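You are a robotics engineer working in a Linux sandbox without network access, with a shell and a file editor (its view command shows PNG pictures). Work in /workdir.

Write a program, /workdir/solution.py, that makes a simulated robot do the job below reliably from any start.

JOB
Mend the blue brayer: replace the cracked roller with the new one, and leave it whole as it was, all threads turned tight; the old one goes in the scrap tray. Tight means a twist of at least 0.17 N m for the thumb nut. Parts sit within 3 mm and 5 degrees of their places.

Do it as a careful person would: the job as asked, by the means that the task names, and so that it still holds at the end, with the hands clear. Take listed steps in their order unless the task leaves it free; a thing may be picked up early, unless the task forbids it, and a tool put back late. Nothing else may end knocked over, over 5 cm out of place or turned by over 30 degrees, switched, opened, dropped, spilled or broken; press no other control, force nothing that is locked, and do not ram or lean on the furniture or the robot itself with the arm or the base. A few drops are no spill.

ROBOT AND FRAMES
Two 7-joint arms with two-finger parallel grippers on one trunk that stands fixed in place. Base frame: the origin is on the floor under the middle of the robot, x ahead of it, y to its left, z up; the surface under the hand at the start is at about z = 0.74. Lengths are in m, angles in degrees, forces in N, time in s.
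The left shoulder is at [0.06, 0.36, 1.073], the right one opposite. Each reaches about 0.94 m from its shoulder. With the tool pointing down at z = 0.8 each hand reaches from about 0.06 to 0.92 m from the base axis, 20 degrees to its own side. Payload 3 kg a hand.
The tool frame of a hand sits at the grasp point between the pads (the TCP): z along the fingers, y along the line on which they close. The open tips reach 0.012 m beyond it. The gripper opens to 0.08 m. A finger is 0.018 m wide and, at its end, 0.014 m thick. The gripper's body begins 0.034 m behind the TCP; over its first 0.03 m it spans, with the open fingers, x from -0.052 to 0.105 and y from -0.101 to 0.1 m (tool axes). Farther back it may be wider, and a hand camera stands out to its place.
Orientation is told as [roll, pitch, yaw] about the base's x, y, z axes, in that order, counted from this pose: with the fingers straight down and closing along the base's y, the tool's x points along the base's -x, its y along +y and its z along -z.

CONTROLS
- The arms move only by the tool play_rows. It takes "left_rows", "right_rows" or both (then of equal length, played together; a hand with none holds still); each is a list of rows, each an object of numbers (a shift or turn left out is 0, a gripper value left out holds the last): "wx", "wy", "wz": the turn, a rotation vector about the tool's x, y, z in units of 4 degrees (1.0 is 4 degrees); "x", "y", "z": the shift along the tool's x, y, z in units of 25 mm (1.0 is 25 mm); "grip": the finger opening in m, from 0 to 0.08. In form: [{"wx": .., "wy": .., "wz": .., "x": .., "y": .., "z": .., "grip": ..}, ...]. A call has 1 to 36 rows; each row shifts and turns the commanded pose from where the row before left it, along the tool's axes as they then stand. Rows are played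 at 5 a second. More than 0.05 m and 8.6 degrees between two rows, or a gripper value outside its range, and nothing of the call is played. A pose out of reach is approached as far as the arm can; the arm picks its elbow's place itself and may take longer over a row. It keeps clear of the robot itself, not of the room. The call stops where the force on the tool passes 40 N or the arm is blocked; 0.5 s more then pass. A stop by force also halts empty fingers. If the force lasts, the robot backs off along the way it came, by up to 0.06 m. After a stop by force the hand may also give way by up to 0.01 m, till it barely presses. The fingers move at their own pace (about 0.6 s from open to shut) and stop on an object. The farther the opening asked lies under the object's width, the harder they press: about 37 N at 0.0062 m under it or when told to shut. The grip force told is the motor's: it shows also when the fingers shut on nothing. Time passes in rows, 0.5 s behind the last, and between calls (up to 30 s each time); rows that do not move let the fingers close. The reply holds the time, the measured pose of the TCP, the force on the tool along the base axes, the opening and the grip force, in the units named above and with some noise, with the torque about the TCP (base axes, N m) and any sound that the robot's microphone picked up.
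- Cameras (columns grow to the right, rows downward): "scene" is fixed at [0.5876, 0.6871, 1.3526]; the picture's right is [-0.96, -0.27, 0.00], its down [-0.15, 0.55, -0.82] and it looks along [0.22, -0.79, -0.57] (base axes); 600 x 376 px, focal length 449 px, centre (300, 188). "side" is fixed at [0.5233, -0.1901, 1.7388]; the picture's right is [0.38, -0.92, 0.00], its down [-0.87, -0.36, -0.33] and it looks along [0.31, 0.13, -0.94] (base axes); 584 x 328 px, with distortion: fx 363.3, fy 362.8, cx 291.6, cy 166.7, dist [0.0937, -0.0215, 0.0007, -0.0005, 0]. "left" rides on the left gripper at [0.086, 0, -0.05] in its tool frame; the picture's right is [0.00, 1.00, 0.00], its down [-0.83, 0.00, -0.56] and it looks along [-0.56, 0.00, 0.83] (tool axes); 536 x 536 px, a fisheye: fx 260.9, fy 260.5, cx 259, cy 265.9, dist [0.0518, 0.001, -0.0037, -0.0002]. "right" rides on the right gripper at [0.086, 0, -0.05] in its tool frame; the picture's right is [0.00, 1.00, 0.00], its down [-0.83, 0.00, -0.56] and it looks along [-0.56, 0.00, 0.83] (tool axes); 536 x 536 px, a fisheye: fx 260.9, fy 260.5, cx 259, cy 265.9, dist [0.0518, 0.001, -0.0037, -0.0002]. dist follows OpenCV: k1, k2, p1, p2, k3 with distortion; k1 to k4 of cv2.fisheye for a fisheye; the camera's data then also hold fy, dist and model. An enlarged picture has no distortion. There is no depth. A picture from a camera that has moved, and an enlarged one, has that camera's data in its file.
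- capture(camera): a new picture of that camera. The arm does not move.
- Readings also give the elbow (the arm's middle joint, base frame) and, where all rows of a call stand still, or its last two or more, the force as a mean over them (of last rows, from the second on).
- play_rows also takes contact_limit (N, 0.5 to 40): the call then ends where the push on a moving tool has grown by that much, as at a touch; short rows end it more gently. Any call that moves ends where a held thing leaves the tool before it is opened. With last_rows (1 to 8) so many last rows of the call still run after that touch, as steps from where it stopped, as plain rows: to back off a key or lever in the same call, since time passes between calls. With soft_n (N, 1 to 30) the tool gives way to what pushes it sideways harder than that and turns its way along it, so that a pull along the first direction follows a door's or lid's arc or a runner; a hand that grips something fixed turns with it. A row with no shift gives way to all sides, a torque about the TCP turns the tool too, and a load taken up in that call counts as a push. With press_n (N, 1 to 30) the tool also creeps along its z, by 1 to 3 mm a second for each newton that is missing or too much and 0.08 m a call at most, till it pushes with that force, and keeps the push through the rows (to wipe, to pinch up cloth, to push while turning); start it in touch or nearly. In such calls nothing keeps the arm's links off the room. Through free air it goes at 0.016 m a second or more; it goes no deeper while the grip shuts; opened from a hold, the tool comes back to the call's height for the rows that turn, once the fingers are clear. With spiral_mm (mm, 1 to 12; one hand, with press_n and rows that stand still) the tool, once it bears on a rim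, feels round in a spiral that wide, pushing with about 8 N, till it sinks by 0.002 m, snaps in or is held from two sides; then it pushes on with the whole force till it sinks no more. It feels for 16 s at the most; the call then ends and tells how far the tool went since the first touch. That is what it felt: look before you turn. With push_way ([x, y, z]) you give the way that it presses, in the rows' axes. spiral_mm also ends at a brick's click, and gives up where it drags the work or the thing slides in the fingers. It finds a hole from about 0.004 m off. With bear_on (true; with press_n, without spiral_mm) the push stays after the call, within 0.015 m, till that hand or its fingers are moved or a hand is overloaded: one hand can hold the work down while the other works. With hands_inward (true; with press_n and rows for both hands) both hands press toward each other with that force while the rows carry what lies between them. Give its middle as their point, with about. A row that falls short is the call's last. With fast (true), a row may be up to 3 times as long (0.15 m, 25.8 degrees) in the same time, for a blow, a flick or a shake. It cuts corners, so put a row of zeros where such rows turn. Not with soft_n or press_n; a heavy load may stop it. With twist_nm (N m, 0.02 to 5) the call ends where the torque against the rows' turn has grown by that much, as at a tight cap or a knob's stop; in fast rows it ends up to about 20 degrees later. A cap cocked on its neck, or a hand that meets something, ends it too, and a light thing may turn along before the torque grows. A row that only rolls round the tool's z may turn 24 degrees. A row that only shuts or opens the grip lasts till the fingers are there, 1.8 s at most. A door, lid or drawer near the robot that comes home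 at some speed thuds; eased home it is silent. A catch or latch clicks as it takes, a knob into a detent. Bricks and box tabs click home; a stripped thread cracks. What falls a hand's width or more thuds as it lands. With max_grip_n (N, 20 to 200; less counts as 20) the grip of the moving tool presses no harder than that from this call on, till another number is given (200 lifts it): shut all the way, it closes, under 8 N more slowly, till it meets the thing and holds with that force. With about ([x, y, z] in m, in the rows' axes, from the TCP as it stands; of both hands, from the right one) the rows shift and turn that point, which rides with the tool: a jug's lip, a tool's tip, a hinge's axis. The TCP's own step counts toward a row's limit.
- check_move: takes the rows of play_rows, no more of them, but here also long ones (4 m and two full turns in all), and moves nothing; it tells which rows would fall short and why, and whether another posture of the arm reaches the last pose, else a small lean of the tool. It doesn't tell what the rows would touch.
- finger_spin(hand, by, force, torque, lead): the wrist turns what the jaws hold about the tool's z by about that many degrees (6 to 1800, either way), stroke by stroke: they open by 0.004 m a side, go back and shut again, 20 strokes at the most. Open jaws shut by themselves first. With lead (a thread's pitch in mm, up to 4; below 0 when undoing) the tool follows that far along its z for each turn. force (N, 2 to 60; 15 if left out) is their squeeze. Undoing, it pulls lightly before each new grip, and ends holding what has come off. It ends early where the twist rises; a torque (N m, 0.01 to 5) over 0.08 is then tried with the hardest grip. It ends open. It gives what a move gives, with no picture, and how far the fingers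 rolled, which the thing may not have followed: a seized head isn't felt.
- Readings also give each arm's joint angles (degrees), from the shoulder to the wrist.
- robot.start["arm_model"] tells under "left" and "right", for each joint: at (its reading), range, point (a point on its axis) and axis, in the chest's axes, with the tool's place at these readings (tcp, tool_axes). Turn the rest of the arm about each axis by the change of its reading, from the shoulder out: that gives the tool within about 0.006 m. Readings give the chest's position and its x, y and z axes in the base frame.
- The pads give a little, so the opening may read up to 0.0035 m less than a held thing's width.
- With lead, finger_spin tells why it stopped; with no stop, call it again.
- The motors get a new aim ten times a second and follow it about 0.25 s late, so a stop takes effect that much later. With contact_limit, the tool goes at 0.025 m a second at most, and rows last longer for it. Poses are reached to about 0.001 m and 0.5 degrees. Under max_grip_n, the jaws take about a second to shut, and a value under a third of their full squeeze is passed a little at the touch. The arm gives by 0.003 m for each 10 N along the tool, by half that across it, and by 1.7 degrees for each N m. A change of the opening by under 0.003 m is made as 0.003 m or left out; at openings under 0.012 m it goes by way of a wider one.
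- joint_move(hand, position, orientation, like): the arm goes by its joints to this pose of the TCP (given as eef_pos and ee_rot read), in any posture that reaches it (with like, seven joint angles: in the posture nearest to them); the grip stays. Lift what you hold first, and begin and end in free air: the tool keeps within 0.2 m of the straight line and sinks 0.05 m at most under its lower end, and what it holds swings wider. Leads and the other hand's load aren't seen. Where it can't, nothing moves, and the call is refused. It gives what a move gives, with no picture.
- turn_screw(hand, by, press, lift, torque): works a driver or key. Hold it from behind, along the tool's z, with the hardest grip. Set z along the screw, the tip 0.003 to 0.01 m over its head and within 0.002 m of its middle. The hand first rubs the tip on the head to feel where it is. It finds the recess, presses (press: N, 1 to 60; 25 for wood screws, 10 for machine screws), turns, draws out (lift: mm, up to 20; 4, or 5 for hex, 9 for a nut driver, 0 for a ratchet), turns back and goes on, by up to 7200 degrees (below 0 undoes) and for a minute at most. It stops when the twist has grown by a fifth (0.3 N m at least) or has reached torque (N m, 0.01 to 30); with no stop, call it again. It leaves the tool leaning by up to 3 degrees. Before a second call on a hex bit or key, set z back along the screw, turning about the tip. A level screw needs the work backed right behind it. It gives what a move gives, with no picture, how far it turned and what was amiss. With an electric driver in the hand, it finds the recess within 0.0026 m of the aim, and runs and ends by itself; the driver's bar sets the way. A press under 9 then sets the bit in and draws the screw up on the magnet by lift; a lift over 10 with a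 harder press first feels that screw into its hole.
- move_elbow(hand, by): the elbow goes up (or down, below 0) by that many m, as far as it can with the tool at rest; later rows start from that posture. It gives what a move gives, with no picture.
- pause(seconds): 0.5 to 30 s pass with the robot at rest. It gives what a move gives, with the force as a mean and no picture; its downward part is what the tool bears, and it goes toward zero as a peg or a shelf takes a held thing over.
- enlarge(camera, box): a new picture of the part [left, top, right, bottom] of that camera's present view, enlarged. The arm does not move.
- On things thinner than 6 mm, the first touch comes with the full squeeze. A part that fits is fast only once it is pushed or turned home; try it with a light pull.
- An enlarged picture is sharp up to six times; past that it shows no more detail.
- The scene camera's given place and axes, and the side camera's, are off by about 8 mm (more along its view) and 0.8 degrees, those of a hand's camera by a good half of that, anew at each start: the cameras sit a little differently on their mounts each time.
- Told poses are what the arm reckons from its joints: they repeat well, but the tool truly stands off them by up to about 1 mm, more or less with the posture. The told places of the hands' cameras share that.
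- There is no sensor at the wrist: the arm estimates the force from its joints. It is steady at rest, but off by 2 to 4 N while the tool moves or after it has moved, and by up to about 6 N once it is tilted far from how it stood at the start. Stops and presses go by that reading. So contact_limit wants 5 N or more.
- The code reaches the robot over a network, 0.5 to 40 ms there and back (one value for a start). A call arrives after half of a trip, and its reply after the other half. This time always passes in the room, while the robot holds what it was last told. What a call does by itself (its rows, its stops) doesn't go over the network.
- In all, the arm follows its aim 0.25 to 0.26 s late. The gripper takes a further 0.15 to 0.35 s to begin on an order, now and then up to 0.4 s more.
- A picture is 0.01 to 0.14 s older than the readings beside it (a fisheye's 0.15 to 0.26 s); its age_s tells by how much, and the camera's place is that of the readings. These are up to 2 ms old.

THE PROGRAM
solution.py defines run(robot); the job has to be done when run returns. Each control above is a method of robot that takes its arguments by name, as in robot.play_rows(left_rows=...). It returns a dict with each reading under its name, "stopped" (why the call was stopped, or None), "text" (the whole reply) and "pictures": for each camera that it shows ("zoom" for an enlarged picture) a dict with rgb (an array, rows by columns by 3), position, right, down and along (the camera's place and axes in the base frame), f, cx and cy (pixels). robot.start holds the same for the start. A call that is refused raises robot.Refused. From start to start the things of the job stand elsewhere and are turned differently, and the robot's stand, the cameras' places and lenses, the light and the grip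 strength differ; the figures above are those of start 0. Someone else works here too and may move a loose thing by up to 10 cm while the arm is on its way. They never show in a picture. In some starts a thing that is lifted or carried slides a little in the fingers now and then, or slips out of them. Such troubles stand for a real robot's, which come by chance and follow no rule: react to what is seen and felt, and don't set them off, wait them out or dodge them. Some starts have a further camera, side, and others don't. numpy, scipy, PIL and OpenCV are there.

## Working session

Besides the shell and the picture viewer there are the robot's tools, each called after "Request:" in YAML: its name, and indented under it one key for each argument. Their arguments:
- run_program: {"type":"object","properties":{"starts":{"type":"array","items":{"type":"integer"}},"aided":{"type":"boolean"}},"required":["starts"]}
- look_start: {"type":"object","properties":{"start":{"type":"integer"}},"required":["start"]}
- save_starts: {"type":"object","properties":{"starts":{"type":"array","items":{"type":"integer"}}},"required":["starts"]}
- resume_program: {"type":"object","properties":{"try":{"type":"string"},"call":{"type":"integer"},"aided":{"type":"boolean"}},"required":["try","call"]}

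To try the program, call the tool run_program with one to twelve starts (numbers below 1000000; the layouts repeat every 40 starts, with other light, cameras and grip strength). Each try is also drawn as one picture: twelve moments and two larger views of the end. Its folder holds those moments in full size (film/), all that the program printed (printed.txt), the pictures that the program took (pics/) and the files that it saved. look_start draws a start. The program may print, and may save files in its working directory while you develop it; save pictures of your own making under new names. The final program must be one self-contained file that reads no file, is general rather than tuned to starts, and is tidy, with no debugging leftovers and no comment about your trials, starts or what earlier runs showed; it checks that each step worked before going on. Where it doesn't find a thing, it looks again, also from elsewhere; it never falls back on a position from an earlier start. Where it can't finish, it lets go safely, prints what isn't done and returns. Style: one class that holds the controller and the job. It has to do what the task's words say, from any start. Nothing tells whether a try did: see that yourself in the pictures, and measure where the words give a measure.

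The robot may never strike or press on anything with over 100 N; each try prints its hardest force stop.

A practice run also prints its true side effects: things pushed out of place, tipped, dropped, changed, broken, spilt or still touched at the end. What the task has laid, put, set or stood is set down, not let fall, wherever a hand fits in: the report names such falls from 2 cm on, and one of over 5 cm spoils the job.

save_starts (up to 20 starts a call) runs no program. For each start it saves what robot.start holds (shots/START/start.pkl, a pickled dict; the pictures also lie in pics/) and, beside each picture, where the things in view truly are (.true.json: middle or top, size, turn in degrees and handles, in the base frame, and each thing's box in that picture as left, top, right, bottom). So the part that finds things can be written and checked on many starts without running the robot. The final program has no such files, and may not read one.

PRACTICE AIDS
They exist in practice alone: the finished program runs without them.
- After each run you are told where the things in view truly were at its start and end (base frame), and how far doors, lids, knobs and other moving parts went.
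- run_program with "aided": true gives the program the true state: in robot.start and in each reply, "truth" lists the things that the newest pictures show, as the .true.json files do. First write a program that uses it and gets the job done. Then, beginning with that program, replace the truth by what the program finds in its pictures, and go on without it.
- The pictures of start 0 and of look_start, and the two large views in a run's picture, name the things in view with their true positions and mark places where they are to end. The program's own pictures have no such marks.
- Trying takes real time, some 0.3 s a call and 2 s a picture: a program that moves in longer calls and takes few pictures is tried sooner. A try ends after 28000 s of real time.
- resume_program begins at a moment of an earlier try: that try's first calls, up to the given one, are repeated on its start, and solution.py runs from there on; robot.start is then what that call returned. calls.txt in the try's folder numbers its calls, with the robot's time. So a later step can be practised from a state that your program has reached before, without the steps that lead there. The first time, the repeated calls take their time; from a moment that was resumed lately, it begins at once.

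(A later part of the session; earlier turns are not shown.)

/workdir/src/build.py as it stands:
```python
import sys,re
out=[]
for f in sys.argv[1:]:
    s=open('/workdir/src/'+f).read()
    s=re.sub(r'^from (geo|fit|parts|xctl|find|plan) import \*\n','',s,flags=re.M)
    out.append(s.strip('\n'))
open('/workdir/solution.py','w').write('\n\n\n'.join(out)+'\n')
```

Request:
resume_program:
  try: "runs/021_start6"
  call: 343
  aided: true

```text
start 6: the program ran to its end; ended at 611 s after 27 calls; force stops 0; side effects: br frame is still touched; br nut0 is still touched; picture: runs/022_start6/film.png
truly, at the start (base frame, m): brayer frame middle [0.619, -0.106, 0.766], turned 1.0 degrees; new roller middle [0.775, -0.205, 0.762], turned -131.0 degrees; keeper plate middle [0.621, -0.17, 0.786], turned 1.0 degrees; thumb nut middle [0.57, -0.149, 0.789], turned 1.0 degrees; thumb nut middle [0.67, -0.147, 0.789], turned 1.0 degrees; cracked roller middle [0.621, -0.19, 0.77], turned 1.0 degrees; scrap top [0.71, 0.2, 0.744], turned -87.0 degrees; scrap tray middle [0.71, 0.2, 0.755], turned -87.0 degrees; roller cradle middle [0.71, -0.34, 0.758], turned 0.0 degrees
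truly, at the end (base frame, m): brayer frame middle [0.621, -0.1, 0.766], turned 3.0 degrees; new roller middle [0.625, -0.184, 0.77], turned -178.0 degrees; keeper plate middle [0.624, -0.165, 0.786], turned 3.0 degrees; thumb nut middle [0.573, -0.144, 0.789], turned -163.0 degrees; thumb nut middle [0.569, -0.339, 0.748], turned 165.0 degrees; cracked roller middle [0.789, -0.079, 0.762], turned 60.0 degrees; scrap top [0.71, 0.2, 0.744], turned -87.0 degrees; scrap tray middle [0.71, 0.2, 0.755], turned -87.0 degrees; roller cradle middle [0.71, -0.34, 0.758], turned 0.0 degrees; leaflet middle [0.985, -0.052, 0.873], turned -95.0 degrees
[-0.08  0.04 90.28]
      truth [('brayer ', [0.621, -0.1, 0.766], 3.0, 0), ('thumb n', [0.574, -0.145, 0.795], -162.0, 0), ('thumb n', [0.569, -0.339, 0.748], 165.0, 0)]
t 518.8 [ 573.8 -144.9  807.8] 7.4 F [0.2, -2.7, 1.4] Tz 0.11 gap 0.0235 [([0.574, -0.145, 0.795], 113.0, 0)]
t 523.0 [ 574.4 -144.4  807.1] 7.2 F [-0.8, -4.4, 0.8] Tz 0.03 gap 0.0235 [([0.573, -0.144, 0.794], -7.0, 0)]
t 527.6 [ 574.  -144.3  806.7] 7.9 F [1.3, -2.8, 0.7] Tz -0.05 gap 0.0235 [([0.572, -0.144, 0.794], -127.0, 0)]
t 532.3 [ 573.7 -144.   807.3] 7.7 F [0.3, -3.4, 0.7] Tz -0.15 gap 0.0235 [([0.573, -0.144, 0.794], 113.0, 0)]
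t 536.9 [ 573.5 -144.1  806.3] 7.4 F [1.6, -1.8, 0.8] Tz 0.05 gap 0.0235 [([0.572, -0.144, 0.793], -8.0, 0)]
t 541.3 [ 573.2 -144.   806.3] 7.7 F [0.2, -3.5, 2.0] Tz 0.03 gap 0.0235 [([0.572, -0.144, 0.793], -127.0, 0)]
t 545.8 [ 573.8 -144.1  806.8] 7.5 F [0.9, -1.6, 0.3] Tz 0.1 gap 0.0231 [([0.573, -0.144, 0.793], 112.0, 0)]
t 550.4 [ 573.6 -144.4  805.1] 7.7 F [0.5, -4.0, 1.5] Tz 0.03 gap 0.0235 [([0.573, -0.144, 0.792], -8.0, 0)]
t 554.9 [ 573.6 -144.   806.2] 7.5 F [0.3, -4.2, 1.1] Tz 0.02 gap 0.0233 [([0.573, -0.144, 0.792], -128.0, 0)]
t 559.5 [ 573.8 -144.2  804.6] 7.5 F [0.1, -3.5, -0.1] Tz 0.06 gap 0.0235 [([0.573, -0.144, 0.792], 112.0, 0)]
t 564.0 [ 573.8 -144.1  804.5] 7.6 F [-1.1, -1.9, 1.0] Tz 0.1 gap 0.0235 [([0.572, -0.144, 0.791], -8.0, 0)]
t 568.4 [ 573.8 -144.2  804.7] 7.6 F [-0.5, -2.7, 1.2] Tz 0.04 gap 0.0235 [([0.573, -0.144, 0.791], -128.0, 0)]
t 572.9 [ 573.4 -144.   804. ] 7.6 F [1.4, -1.3, 2.3] Tz 0.13 gap 0.0235 [([0.572, -0.144, 0.791], 112.0, 0)]
t 577.3 [ 573.7 -144.2  803.9] 7.8 F [0.9, -2.6, 0.9] Tz -0.04 gap 0.0235 [([0.573, -0.144, 0.79], -7.0, 0)]
t 581.8 [ 573.7 -144.   802.9] 7.5 F [1.0, -3.2, 1.6] Tz -0.09 gap 0.0235 [([0.572, -0.144, 0.79], -128.0, 0)]
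t 589.5 [ 573.2 -143.9  802.9] 7.6 F [2.6, -2.5, 1.0] Tz -0.12 gap 0.0235 [([0.572, -0.144, 0.79], 113.0, 0)]
t 598.6 [ 573.6 -144.   803. ] 7.6 F [1.3, -3.0, 0.6] Tz 0.02 gap 0.0235 [([0.573, -0.144, 0.789], -8.0, 0)]
t 606.1 [ 573.9 -143.8  802. ] 7.6 F [1.2, -0.9, -0.1] Tz -0.05 gap 0.0235 [([0.572, -0.144, 0.789], -127.0, 0)]
   ! stopped in row 6 (right hand): the torque grew by the amount asked; the commanded pose is now the measured one ['stopped in row 6 (right hand): the torque grew by the amount asked; the commanded pose is now the measured one']
t 611.4 [ 573.2 -144.3  803.4] 92.1 F [0.1, -0.4, 1.8] Tz -0.2 gap 0.0231 [([0.573, -0.144, 0.789], -163.0, 0)]
```

```bash
cd /workdir && cat runs/022_start6/printed.txt | cut -c1-250; tail -2 runs/022_start6/calls.txt
```

```text
grasp [-0.9   0.04 20.62] rpy [-179.98    0.06 -180.  ] 0.7671828269958496 frame [ 623.56 -142.85  740.  ] rpy [-0.   -0.    2.42] 0.7419658899307251 rel [0.09 0.83 6.38] rpy [-0.08  0.04 90.28]
      truth [('brayer ', [0.621, -0.1, 0.766], 3.0, 0), ('thumb n', [0.574, -0.145, 0.795], -162.0, 0), ('thumb n', [0.569, -0.339, 0.748], 165.0, 0)]
t 518.8 [ 573.8 -144.9  807.8] 7.4 F [0.2, -2.7, 1.4] Tz 0.11 gap 0.0235 [([0.574, -0.145, 0.795], 113.0, 0)]
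t 523.0 [ 574.4 -144.4  807.1] 7.2 F [-0.8, -4.4, 0.8] Tz 0.03 gap 0.0235 [([0.573, -0.144, 0.794], -7.0, 0)]
t 527.6 [ 574.  -144.3  806.7] 7.9 F [1.3, -2.8, 0.7] Tz -0.05 gap 0.0235 [([0.572, -0.144, 0.794], -127.0, 0)]
t 532.3 [ 573.7 -144.   807.3] 7.7 F [0.3, -3.4, 0.7] Tz -0.15 gap 0.0235 [([0.573, -0.144, 0.794], 113.0, 0)]
t 536.9 [ 573.5 -144.1  806.3] 7.4 F [1.6, -1.8, 0.8] Tz 0.05 gap 0.0235 [([0.572, -0.144, 0.793], -8.0, 0)]
t 541.3 [ 573.2 -144.   806.3] 7.7 F [0.2, -3.5, 2.0] Tz 0.03 gap 0.0235 [([0.572, -0.144, 0.793], -127.0, 0)]
t 545.8 [ 573.8 -144.1  806.8] 7.5 F [0.9, -1.6, 0.3] Tz 0.1 gap 0.0231 [([0.573, -0.144, 0.793], 112.0, 0)]
t 550.4 [ 573.6 -144.4  805.1] 7.7 F [0.5, -4.0, 1.5] Tz 0.03 gap 0.0235 [([0.573, -0.144, 0.792], -8.0, 0)]
t 554.9 [ 573.6 -144.   806.2] 7.5 F [0.3, -4.2, 1.1] Tz 0.02 gap 0.0233 [([0.573, -0.144, 0.792], -128.0, 0)]
t 559.5 [ 573.8 -144.2  804.6] 7.5 F [0.1, -3.5, -0.1] Tz 0.06 gap 0.0235 [([0.573, -0.144, 0.792], 112.0, 0)]
t 564.0 [ 573.8 -144.1  804.5] 7.6 F [-1.1, -1.9, 1.0] Tz 0.1 gap 0.0235 [([0.572, -0.144, 0.791], -8.0, 0)]
t 568.4 [ 573.8 -144.2  804.7] 7.6 F [-0.5, -2.7, 1.2] Tz 0.04 gap 0.0235 [([0.573, -0.144, 0.791], -128.0, 0)]
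t 572.9 [ 573.4 -144.   804. ] 7.6 F [1.4, -1.3, 2.3] Tz 0.13 gap 0.0235 [([0.572, -0.144, 0.791], 112.0, 0)]
t 577.3 [ 573.7 -144.2  803.9] 7.8 F [0.9, -2.6, 0.9] Tz -0.04 gap 0.0235 [([0.573, -0.144, 0.79], -7.0, 0)]
t 581.8 [ 573.7 -144.   802.9] 7.5 F [1.0, -3.2, 1.6] Tz -0.09 gap 0.0235 [([0.572, -0.144, 0.79], -128.0, 0)]
t 589.5 [ 573.2 -143.9  802.9] 7.6 F [2.6, -2.5, 1.0] Tz -0.12 gap 0.0235 [([0.572, -0.144, 0.79], 113.0, 0)]
t 598.6 [ 573.6 -144.   803. ] 7.6 F [1.3, -3.0, 0.6] Tz 0.02 gap 0.0235 [([0.573, -0.144, 0.789], -8.0, 0)]
t 606.1 [ 573.9 -143.8  802. ] 7.6 F [1.2, -0.9, -0.1] Tz -0.05 gap 0.0235 [([0.572, -0.144, 0.789], -127.0, 0)]
   ! stopped in row 6 (right hand): the torque grew by the amount asked; the commanded pose is now the measured one ['stopped in row 6 (right hand): the torque grew by the amount asked; the commanded pose is now the measured one']
t 611.4 [ 573.2 -144.3  803.4] 92.1 F [0.1, -0.4, 1.8] Tz -0.2 gap 0.0231 [([0.573, -0.144, 0.789], -163.0, 0)]
369 609.7 s play_rows
370 611.4 s play_rows
```

View /workdir/runs/022_start6/01_sunk.jpg

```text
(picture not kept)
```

```bash
cd /workdir && ls && ls src && cat build.py
```

```text
devlib.py
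exp1.py
exp10.py
exp11.py
exp12.py
exp13.py
exp2.py
exp3.py
exp4.py
exp5.py
exp6.py
exp7.py
exp8.py
exp9.py
gview.py
mont.py
pics
runs
shots
solution.py
src
start0
tools_list.py
view
build.py
corr6.npy
dbg.py
dims.json
dims2.json
fit.py
geo.py
parts.py
t1.py
t2.py
t3.py
x17.py
x18.py
x19.py
x20.py
x21.py
x22.py
xctl.pycat: build.py: No such file or directory
```

```bash
cd /workdir/src && cat geo.py fit.py parts.py
```

```text
import math
from types import SimpleNamespace

import cv2
import numpy as np
from scipy.spatial.transform import Rotation

TABLE = 0.74
DOWN = np.diag([-1.0, 1.0, -1.0])       # tool axes when roll, pitch and yaw are all zero


# ---------------------------------------------------------------- poses (4 x 4 matrices)

def pose(position=(0, 0, 0), axes=np.eye(3)):
    out = np.eye(4)
    out[:3, :3], out[:3, 3] = axes, position
    return out


def turn(axis, degrees):
    return pose(axes=Rotation.from_euler(axis, degrees, degrees=True).as_matrix())


def flat(x, y, yaw, z=TABLE):
    return pose((x, y, z)) @ turn("z", yaw)


def inverse(a):
    return pose(-a[:3, :3].T @ a[:3, 3], a[:3, :3].T)


def moved(a, shift):
    return pose(shift) @ a


def carry(a, points):
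    return np.asarray(points, float) @ a[:3, :3].T + a[:3, 3]


def nudge(a, step):
    """The pose shifted and turned along its own axes (three lengths, a rotation vector)."""
    return a @ pose(step[:3], Rotation.from_rotvec(step[3:]).as_matrix())


def offset(a, b):
    """The step that nudge needs to get from a to b."""
    d = inverse(a) @ b
    return np.r_[d[:3, 3], Rotation.from_matrix(d[:3, :3]).as_rotvec()]


def yaw_of(a):
    return math.degrees(math.atan2(a[1, 0], a[0, 0]))


def wrap(degrees):
    return (degrees + 180) % 360 - 180


# ---------------------------------------------------------------- shapes made of boxes and rods

def box(x0, x1, y0, y1, z0, z1, axis=None):
    lo, hi = np.minimum([x0, y0, z0], [x1, y1, z1]), np.maximum([x0, y0, z0], [x1, y1, z1])
    return SimpleNamespace(mid=(lo + hi) / 2000, half=(hi - lo) / 2000, axis=axis)


def rod(axis, start, end, radius, a=0.0, b=0.0):
    """A cylinder along the axis 0, 1 or 2; a and b are its other two coordinates."""
    spans = [(a - radius, a + radius), (b - radius, b + radius)]
    spans.insert(axis, (start, end))
    return box(*spans[0], *spans[1], *spans[2], axis=axis)


def distance(solids, points):
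    """Signed distance from each point to the nearest solid."""
    best = np.full(points.shape[:-1], np.inf)
    for s in solids:
        rel = np.abs(points - s.mid)
        if s.axis is None:
            gaps = rel - s.half
        else:
            i, j = (s.axis + 1) % 3, (s.axis + 2) % 3
            gaps = np.stack([rel[..., s.axis] - s.half[s.axis], np.hypot(rel[..., i], rel[..., j]) - s.half[i]], -1)
        best = np.minimum(best, np.linalg.norm(np.maximum(gaps, 0), axis=-1) + np.minimum(gaps.max(-1), 0))
    return best


def hidden(solids, points, eye):
    """Which points have a solid between them and the eye."""
    ray = eye - points
    ray = np.where(np.abs(ray) < 1e-9, 1e-9, ray)
    out = np.zeros(len(points), bool)
    for s in solids:
        rel = points - s.mid
        t0, t1 = (-s.half - rel) / ray, (s.half - rel) / ray
        enter, leave = np.minimum(t0, t1).max(1), np.maximum(t0, t1).min(1)
        if s.axis is not None:
            across = [(s.axis + 1) % 3, (s.axis + 2) % 3]
            p, d = rel[:, across], ray[:, across]
            a, b = (d * d).sum(1), (p * d).sum(1)
            disc = b * b - a * ((p * p).sum(1) - s.half[across[0]] ** 2)
            root = np.sqrt(np.maximum(disc, 0))
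            enter, leave = np.maximum(enter, (-b - root) / a), np.minimum(leave, (-b + root) / a)
        out |= (leave > np.maximum(enter, 0)) & (enter < 1)
    return out


def rim(s, side, pitch):
    """Points round one end of a rod, with the two directions that lead out of it there."""
    i, j = (s.axis + 1) % 3, (s.axis + 2) % 3
    angles = np.linspace(0, 2 * np.pi, max(12, int(2 * np.pi * s.half[i] / pitch)), endpoint=False)
    radial = np.outer(np.cos(angles), np.eye(3)[i]) + np.outer(np.sin(angles), np.eye(3)[j])
    axial = np.tile(side * np.eye(3)[s.axis], (len(angles), 1))
    return s.mid + radial * s.half[i] + axial * s.half[s.axis], radial, axial


def along(s, axis, pitch):
    count = max(1, round(2 * s.half[axis] / pitch))
    return s.mid + np.outer((np.arange(count) + 0.5) / count * 2 - 1, np.eye(3)[axis] * s.half[axis])


def shape(solids, holes=(), pitch=0.0025):
    """A rigid part: its solids, and points along its sharp outer edges and round its holes' mouths."""
    edges = []
    for s in solids:
        if s.axis is not None:
            edges += [rim(s, side, pitch) for side in (-1, 1)]
            continue
        for axis in range(3):
            line = along(s, axis, pitch)
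            for a, b in ((-1, -1), (-1, 1), (1, -1), (1, 1)):
                n1, n2 = a * np.eye(3)[(axis + 1) % 3], b * np.eye(3)[(axis + 2) % 3]
                edges.append((line + (n1 + n2) * s.half, np.tile(n1, (len(line), 1)), np.tile(n2, (len(line), 1))))
    points, n1, n2 = (np.concatenate(c) for c in zip(*edges))
    free = np.all([distance(solids, points + 3e-4 * n) > 0 for n in (n1 + n2, n1 - n2, n2 - n1)], axis=0)
    edges = [(points[free], n1[free], n2[free])] + [rim(s, side, pitch / 2) for s in holes for side in (-1, 1)]
    points, n1, n2 = (np.concatenate(c) for c in zip(*edges))
    return SimpleNamespace(solids=solids, points=points, tangents=np.cross(n1, n2), outward=n1 + n2, pitch=pitch)


def outline(part, eye):
    """The edge and silhouette points of a part that an eye (in the part's axes) can see, with tangents."""
    groups = [(part.points, part.tangents, part.outward)]
    for s in part.solids:
        if s.axis is None:
            continue
        axial = np.eye(3)[s.axis]
        to_eye = (eye - s.mid) * (1 - axial)
        span, radius = np.linalg.norm(to_eye), s.half[(s.axis + 1) % 3]
        if span > 1.5 * radius:
            line = along(s, s.axis, part.pitch)
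            for side in (-1, 1):
                n = (radius * to_eye + side * math.sqrt(span ** 2 - radius ** 2) * np.cross(axial, to_eye)) / span ** 2
                groups.append((line + radius * n, np.tile(axial, (len(line), 1)), np.tile(n, (len(line), 1))))
    points, tangents, outward = (np.concatenate(c) for c in zip(*groups))
    seen = ~hidden(part.solids, points + 1.5e-4 * outward, eye)
    return points[seen], tangents[seen]


# ---------------------------------------------------------------- pictures

def project(lens, points):
    """Pixels of points given in the camera's axes (right, down, along)."""
    x, y, z = points[..., 0], points[..., 1], points[..., 2]
    if lens.get("model") == "fisheye":
        r = np.hypot(x, y) + 1e-12
        angle = np.arctan2(r, z)
        scale = angle * np.polyval([*lens["dist"][::-1], 1], angle ** 2) / r
    else:
        scale = 1 / np.maximum(z, 1e-4)
    return np.stack([lens["cx"] + lens["f"] * x * scale, lens["cy"] + lens.get("fy", lens["f"]) * y * scale], -1)


def sample(image, pixels):
    grid = pixels.reshape(-1, pixels.shape[-2], 2).astype(np.float32)
    out = cv2.remap(image, grid, None, cv2.INTER_LINEAR, borderMode=cv2.BORDER_REPLICATE)
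    return out.reshape(*pixels.shape[:-1], *image.shape[2:])
from geo import *


def edge_image(rgb):
    """Brightness and two colour differences, lightly smoothed."""
    mix = np.float32([[0.33, 0.34, 0.33], [1, -1, 0], [0.5, 0.5, -1]])
    return cv2.GaussianBlur((rgb.astype(np.float32) / 255) ** 0.7 @ mix.T, (0, 0), 0.8)


def edge_field(image, blur, floor):
    """Edge direction at each pixel as (cos, sin) of twice its normal's angle, fading to zero where it is flat."""
    gx, gy = (cv2.Sobel(image, cv2.CV_32F, *d, scale=1 / 8) for d in ((1, 0), (0, 1)))
    xx, yy, xy = (gx * gx).sum(-1), (gy * gy).sum(-1), (gx * gy).sum(-1)
    field = np.dstack([xx - yy, 2 * xy, xx + yy]) / (xx + yy + floor ** 2)[..., None]
    field = cv2.GaussianBlur(field, (0, 0), blur)
    return field[..., :2] / (field[..., 2:] + 0.25)


def in_sight(view, part, place):
    """The part's outline points that this view shows, with their tangents, in the part's axes."""
    points, tangents = outline(part, (inverse(place) @ view.camera)[:3, 3])
    local = carry(inverse(view.camera) @ place, points)
    pixels = project(view.lens, local)
    seen = (local[:, 2] > 0.02) & np.all((pixels > 4) & (pixels < np.array(view.image.shape[1::-1]) - 5), axis=1)
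    for solids, at in view.screens:
        seen &= ~hidden(solids, carry(inverse(at) @ place, points), (inverse(at) @ view.camera)[:3, 3])
    return points[seen], tangents[seen]


def normals(view, to_camera, points, tangents):
    pixels = project(view.lens, carry(to_camera, points))
    way = project(view.lens, carry(to_camera, points + 1e-4 * tangents)) - pixels
    way /= np.linalg.norm(way, axis=1, keepdims=True) + 1e-12
    return pixels, way[:, ::-1] * [1, -1]


def edges_across(view, pixels, normal, reach):
    """For each point, the offsets and strengths of the picture's edges along its normal."""
    steps = np.arange(-reach - 2, reach + 3)
    line = pixels[:, None] + steps[:, None] * normal[:, None]
    side = normal[:, None, ::-1] * [1.5, -1.5]
    before, middle, after = (sample(view.image, line + k * side) for k in (-1, 0, 1))
    profile = (before + middle + after) / 3
    across = np.linalg.norm(profile[:, 2:] - profile[:, :-2], axis=-1) / 2
    lengthwise = np.linalg.norm(after - before, axis=-1)[:, 2:-2] / 3
    a, b, c = across[:, :-2], across[:, 1:-1], across[:, 2:]
    peak = (b > a) & (b >= c) & (b > 2 * lengthwise)
    offsets = steps[2:-2] + np.where(peak, (a - c) / np.where(peak, 2 * (a - 2 * b + c), 1), 0)
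    return offsets, peak * b ** 2 / (b ** 2 + 0.015 ** 2)


def fit(views, part, place, slack, spread=0.002, mount_slack=None):
    """Lays the part's outline on the pictures' edges.

    slack holds the likely errors of the given place (as for nudge), spread the width in m within which edges
    attract at first. With mount_slack, a correction common to the views' cameras is fitted as well.
    Returns the place, the share of the outline that lies on edges, and that correction.
    """
    prior = 1 / np.r_[slack, np.full(6, 1e-9) if mount_slack is None else mount_slack] ** 2
    state = np.zeros(12)
    for stage, width in enumerate(np.geomspace(spread, 0.00025, 12)):
        if stage % 4 == 0:
            shown = [in_sight(v, part, nudge(place, state[:6])) for v in views]
        matrix, vector, support = np.diag(prior), -prior * state, []
        for view, (points, tangents) in zip(views, shown):
            if len(points) < 8:
                continue

            def to_camera(s):
                return inverse(nudge(view.camera, s[6:])) @ nudge(place, s[:6])

            pixels, normal = normals(view, to_camera(state), points, tangents)
            scale = view.lens["f"] / np.linalg.norm(carry(to_camera(state), points), axis=1)
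            sigma = np.maximum(width * scale, 0.7)[:, None]
            offsets, strength = edges_across(view, pixels, normal, int(min(2.5 * sigma.max(), 40)) + 1)
            pull = strength * np.exp(-0.5 * (offsets / sigma) ** 2)
            total = pull.sum(1)
            miss = (pull * offsets).sum(1) / (total + 1e-9)
            weight = total / (total + 0.3) / (3 * sigma[:, 0]) ** 2
            slope = np.zeros((len(points), 12))
            for k in range(6 if mount_slack is None else 12):
                ahead = project(view.lens, carry(to_camera(state + 1e-5 * np.eye(12)[k]), points))
                slope[:, k] = ((ahead - pixels) * normal).sum(1) / 1e-5
            matrix += slope.T @ (slope * weight[:, None])
            vector += slope.T @ (miss * weight)
            support.append((strength * (np.abs(offsets) < 2.2 * sigma)).max(1))
        state += np.linalg.solve(matrix, vector)
    share = float(np.concatenate(support).mean()) if support else 0.0
    return nudge(place, state[:6]), share, nudge(np.eye(4), state[6:])
from geo import *


def pair(x0, x1, *rest):
    return [box(x0, x1, *rest), box(-x0, -x1, *rest)]


def shifted(solids, place):
    return [SimpleNamespace(mid=s.mid + place[:3, 3], half=s.half, axis=s.axis) for s in solids]


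FRAME_SOLIDS = [box(-65, 65, -12.6, 12.6, 22, 36), *pair(53.3, 65, -37.4, -12.6, 17, 36),
                *pair(53.3, 65, -46.3, -37.4, 17, 27), *pair(53.3, 65, -57.5, -46.3, 17, 36),
                *pair(53.5, 64.7, -56.5, -45, 0, 17), *pair(53.5, 64.7, 0.3, 11, 0, 22),
                rod(2, 36, 51.8, 3, -50), rod(2, 36, 51.8, 3, 50), rod(1, 12.6, 30.7, 8, 0, 27.4)]
ROLLER_SOLIDS = [rod(0, -49.5, 49.5, 21.9), rod(0, -51, 51, 20.5), rod(0, -64, 64, 3.4)]
KEEPER_SOLIDS = [box(-64.8, 64.8, -12.7, 12.4, 0, 5.1), *pair(53.3, 64.8, -56.7, -12.7, 0, 5.1),
                 box(-12.9, 12.9, -10.4, 2.6, 5.1, 19.7)]
NUT_SOLIDS = [rod(2, 6.5, 15, 12.75), rod(2, 15, 16, 11.7), rod(2, 0, 6.5, 8.4)]
ROLLER_SEAT = pose((0, -0.042, 0.031))
KEEPER_SEAT = pose((0, 0, 0.036))
NUT_SEATS = [pose((-0.05, 0, 0.041)), pose((0.05, 0, 0.041))]
FRAME = shape(FRAME_SOLIDS)
ROLLER = shape(ROLLER_SOLIDS)
KEEPER = shape(KEEPER_SOLIDS, [rod(2, 0, 5.1, 3.4, -50), rod(2, 0, 5.1, 3.4, 50)])
NUT = shape(NUT_SOLIDS, [rod(2, 0, 16, 3.3)], pitch=0.0012)
OPEN = shape(FRAME_SOLIDS + shifted(ROLLER_SOLIDS, ROLLER_SEAT))
CLOSED = shape(OPEN.solids + shifted(KEEPER_SOLIDS, KEEPER_SEAT))
WHOLE = shape(CLOSED.solids + shifted(NUT_SOLIDS, NUT_SEATS[0]) + shifted(NUT_SOLIDS, NUT_SEATS[1]),
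              [rod(2, 56.9, 57, 3.3, -50), rod(2, 56.9, 57, 3.3, 50)])


def gripper(gap):
    g = gap * 500
    s = [box(-21, 21, -102, 102, -110, -33), box(-53, -29, -18, 18, -83, -45)]
    for k in (-1, 1):
        s += [box(-10, 10, k * (g - 1), k * (g + 16), -12, 13), box(-11, 11, k * (g + 4), k * (g + 28), -34, -10)]
    return s
```

```bash
cd /workdir/src && cat xctl.py dbg.py && cat ../tools_list.py
```

```text
from fit import *
from parts import *
import pickle
SHOULDER={'left':np.array([.06,.36,1.073]),'right':np.array([.06,-.36,1.073])}
MOUNT=pose((0.086,0,-0.0512),np.array([[0,-0.8274,-0.5617],[1,0,0],[0,-0.5617,0.8274]]))
np.set_printoptions(suppress=True,precision=2,linewidth=200)
def show(p): return '%s rpy %s'%(np.round(p[:3,3]*1000,2),np.round(Rotation.from_matrix(p[:3,:3]).as_euler('xyz',degrees=True),2))
def upright(position,yaw): return pose(position)@turn('z',yaw)@pose(axes=DOWN)
def lean_and_yaw(hand,tool):
    up=-tool[:3,2]; axis=np.cross([0,0,1],up); s=np.linalg.norm(axis)
    lean=axis*math.atan2(s,up[2])/max(s,1e-9)
    yaw=yaw_of(Rotation.from_rotvec(-lean).as_matrix()@tool[:3,:3]@DOWN)
    d=tool[:3,3]-SHOULDER[hand]; mid=math.degrees(math.atan2(d[1],d[0]))+(45 if hand=='right' else -45)
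    return lean,mid+wrap(yaw-mid)
def line(hand,a,b,step=0.04,swing=8.0):
    (l0,y0),(l1,y1)=lean_and_yaw(hand,a),lean_and_yaw(hand,b)
    n=max(1,math.ceil(max(np.linalg.norm(b[:3,3]-a[:3,3])/step,(abs(y1-y0)+np.degrees(np.linalg.norm(l1-l0)))/swing)))
    return [pose(a[:3,3]+t*(b[:3,3]-a[:3,3]),Rotation.from_rotvec(l0+t*(l1-l0)).as_matrix())@upright((0,0,0),y0+t*(y1-y0)) for t in np.arange(1,n+1)/n]
def row(a,b):
    s=offset(a,b); return dict(zip(('x','y','z','wx','wy','wz'),map(float,np.r_[s[:3]/0.025,np.degrees(s[3:])/4])))
class X:
    def __init__(s,robot,holding=()):
        s.r=robot; s.last=robot.start; s.holding=set(holding); s.corr={'left':np.eye(4),'right':np.eye(4)}; s.lens={}; s.n=0
    def tool(s,h): return pose(s.last[h+'_eef_pos'],Rotation.from_euler('xyz',s.last[h+'_ee_rot'],degrees=True).as_matrix()@DOWN)
    def note(s,rep): s.last={**s.last,**rep}; return rep
    def play(s,h,rows,**kw):
        a={h+'_rows':rows}
        for o in s.holding-{h}: a[o+'_rows']=[{}]*len(rows)
        rep=s.note(s.r.play_rows(**a,**kw))
        extra=[l for l in rep['text'].split('\n') if 'joints allow' not in l and l.split(':')[0].split('_')[0] not in('left','right','time','chest position','chest axes','left joints','right joints')]
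        if rep['stopped'] or extra: print('   !',rep['stopped'],extra)
        return rep
    def move(s,h,*goals,step=0.04,swing=8.0,grip=None,**kw):
        path=[s.tool(h)]
        for g in goals: path+=line(h,path[-1],g,step,swing)
        rows=[row(a,b) for a,b in zip(path,path[1:])]
        if grip is not None: rows[0]['grip']=grip
        for i in range(0,len(rows),36):
            rep=s.play(h,rows[i:i+36],**kw)
            if rep['stopped']: break
        t=s.tool(h)
        print('move',h,t[:3,3]*1000,'err',(t[:3,3]-goals[-1][:3,3])*1000,np.degrees(offset(goals[-1],t)[3:]),'F',rep[h+'_contact_force'],'T',rep[h+'_ft_torque'],'gap',rep[h+'_finger_gap'],'t',rep['time_s'])
        return rep
    def grip(s,h,g,**kw):
        rep=s.play(h,[{'grip':g}],**kw); print('grip',g,'->',rep[h+'_finger_gap'],rep[h+'_gripper_force'],rep[h+'_contact_force']); return rep
    def look(s,h,points,name=None,screens=()):
        if h not in s.lens: s.lens[h]=s.note(s.r.capture(camera=h))['pictures'][h]
        s.play(h,[{}])
        px=project(s.lens[h],carry(inverse(s.tool(h)@MOUNT),points)); mid=(px.min(0)+px.max(0))/2; half=min(max((px.max(0)-px.min(0)).max()/2+22,50),220)
        mid=np.clip(mid,half,535-half)
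        rep=s.note(s.r.enlarge(camera=h,box=[int(v) for v in (*(mid-half),*(mid+half))])); pic=rep['pictures']['zoom']
        s.n+=1; name='%02d_%s'%(s.n,name)
        pickle.dump(dict(pic=pic,last={k:v for k,v in s.last.items() if k not in('pictures','arm_model')},truth=rep.get('truth')),open(name+'.pkl','wb'))
        return SimpleNamespace(name=name,lens=pic,rgb=pic['rgb'],image=edge_image(pic['rgb']),camera=pose(pic['position'],np.c_[pic['right'],pic['down'],pic['along']])@s.corr[h],
                               screens=[(gripper(s.last[h+'_finger_gap']),s.tool(h)),*screens],tool=s.tool(h))
    def draw(s,view,*items):
        im=cv2.resize(view.rgb[...,::-1],None,fx=2,fy=2,interpolation=cv2.INTER_CUBIC).copy()
        for part,place in items:
            p,t=in_sight(view,part,place)
            for q in project(view.lens,carry(inverse(view.camera)@place,p)): cv2.circle(im,tuple(np.round(((q+0.5)*2-0.5)*16).astype(int)),16,(0,0,255),-1,cv2.LINE_AA,4)
        cv2.imwrite(view.name+'.jpg',im)
    def truth(s,*names):
        print('      truth',[(t['name'][:7],t['centre'],t['yaw'],t['tilt']) for t in s.last.get('truth',[]) if t['name'].startswith(names)])
    def over(s,h,P,yaw,dist=0.16):
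        t=upright((0,0,0),yaw); cam=t@MOUNT; s.move(h,moved(t,np.array(P)-cam[:3,2]*dist-cam[:3,3]))
FLAT=[.003,.003,1e-5,1e-5,1e-5,.03]
import pickle,sys
import numpy as np, cv2
from geo import *
def load(path,hand='right'):
    d=pickle.load(open(path,'rb')); pic=d['pic']; L=d['last']
    tool=pose(L[hand+'_eef_pos'],Rotation.from_euler('xyz',L[hand+'_ee_rot'],degrees=True).as_matrix()@DOWN)
    return pic,tool,L[hand+'_finger_gap'],d['truth']
def campose(pic): return pose(pic['position'],np.c_[pic['right'],pic['down'],pic['along']])
from fit import *
import parts
def mkview(path,hand='right',corr=np.eye(4),screens=()):
    pic,tool,gap,truth=load(path,hand)
    return SimpleNamespace(lens=pic,rgb=pic['rgb'],image=edge_image(pic['rgb']),camera=campose(pic)@corr,screens=[(parts.gripper(gap),tool)]+list(screens),tool=tool,truth=truth)
def overlay(view,items,k=2,crop=None):
    im=cv2.resize(view.rgb[...,::-1],None,fx=k,fy=k,interpolation=cv2.INTER_CUBIC).copy(); allp=[]
    for part,place in items:
        p,t=in_sight(view,part,place)
        px=project(view.lens,carry(inverse(view.camera)@place,p)); allp.append(px)
        for q in px: cv2.circle(im,tuple(np.round(((q+0.5)*k-0.5)*16).astype(int)),16,(0,0,255),-1,cv2.LINE_AA,4)
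    if crop and len(np.concatenate(allp)):
        a=np.concatenate(allp)*k; lo=np.maximum(a.min(0)-crop,0).astype(int); hi=(a.max(0)+crop).astype(int); im=im[lo[1]:hi[1],lo[0]:hi[0]]
    return im
def sheet(name,ims,cols,H=None):
    if H: ims=[cv2.resize(i,None,fx=H/max(i.shape[:2]),fy=H/max(i.shape[:2]),interpolation=cv2.INTER_AREA) for i in ims]
    h=max(i.shape[0] for i in ims); w=max(i.shape[1] for i in ims)
    out=np.zeros((h*math.ceil(len(ims)/cols),w*cols,3),np.uint8)
    for n,i in enumerate(ims): out[n//cols*h:n//cols*h+i.shape[0],n%cols*w:n%cols*w+i.shape[1]]=i
    cv2.imwrite('/workdir/view/'+name,out)
def show(p): return '%s mm  rpy %s'%(np.round(p[:3,3]*1000,2),np.round(Rotation.from_matrix(p[:3,:3]).as_euler('xyz',degrees=True),2))
np.set_printoptions(suppress=True,precision=2,linewidth=200)
import json,pickle,glob
for s in range(40):
    st=pickle.load(open(f'shots/{s}/start.pkl','rb'))
    th={}
    for f in glob.glob(f'shots/{s}/pics/*.true.json'):
        for t in json.load(open(f))['things']:
            th[t['name']]=t
    def g(n):
        t=th.get(n)
        if not t: return '-'
        return '%.3f %.3f %.3f y%4.0f t%d'%(*t['centre'],t['yaw'],t['tilt'])
    print(s,len(st['pictures']),'F',g('brayer frame'),'| N',g('new roller'),'| C',g('roller cradle'),'| T',g('scrap tray'), set(th)-{'brayer frame','new roller','roller cradle','scrap tray','scrap','thumb nut','keeper plate','cracked roller'} or '', th['brayer frame']['size'] if th['brayer frame']['size']!=[0.13,0.2,0.052] else '')
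```

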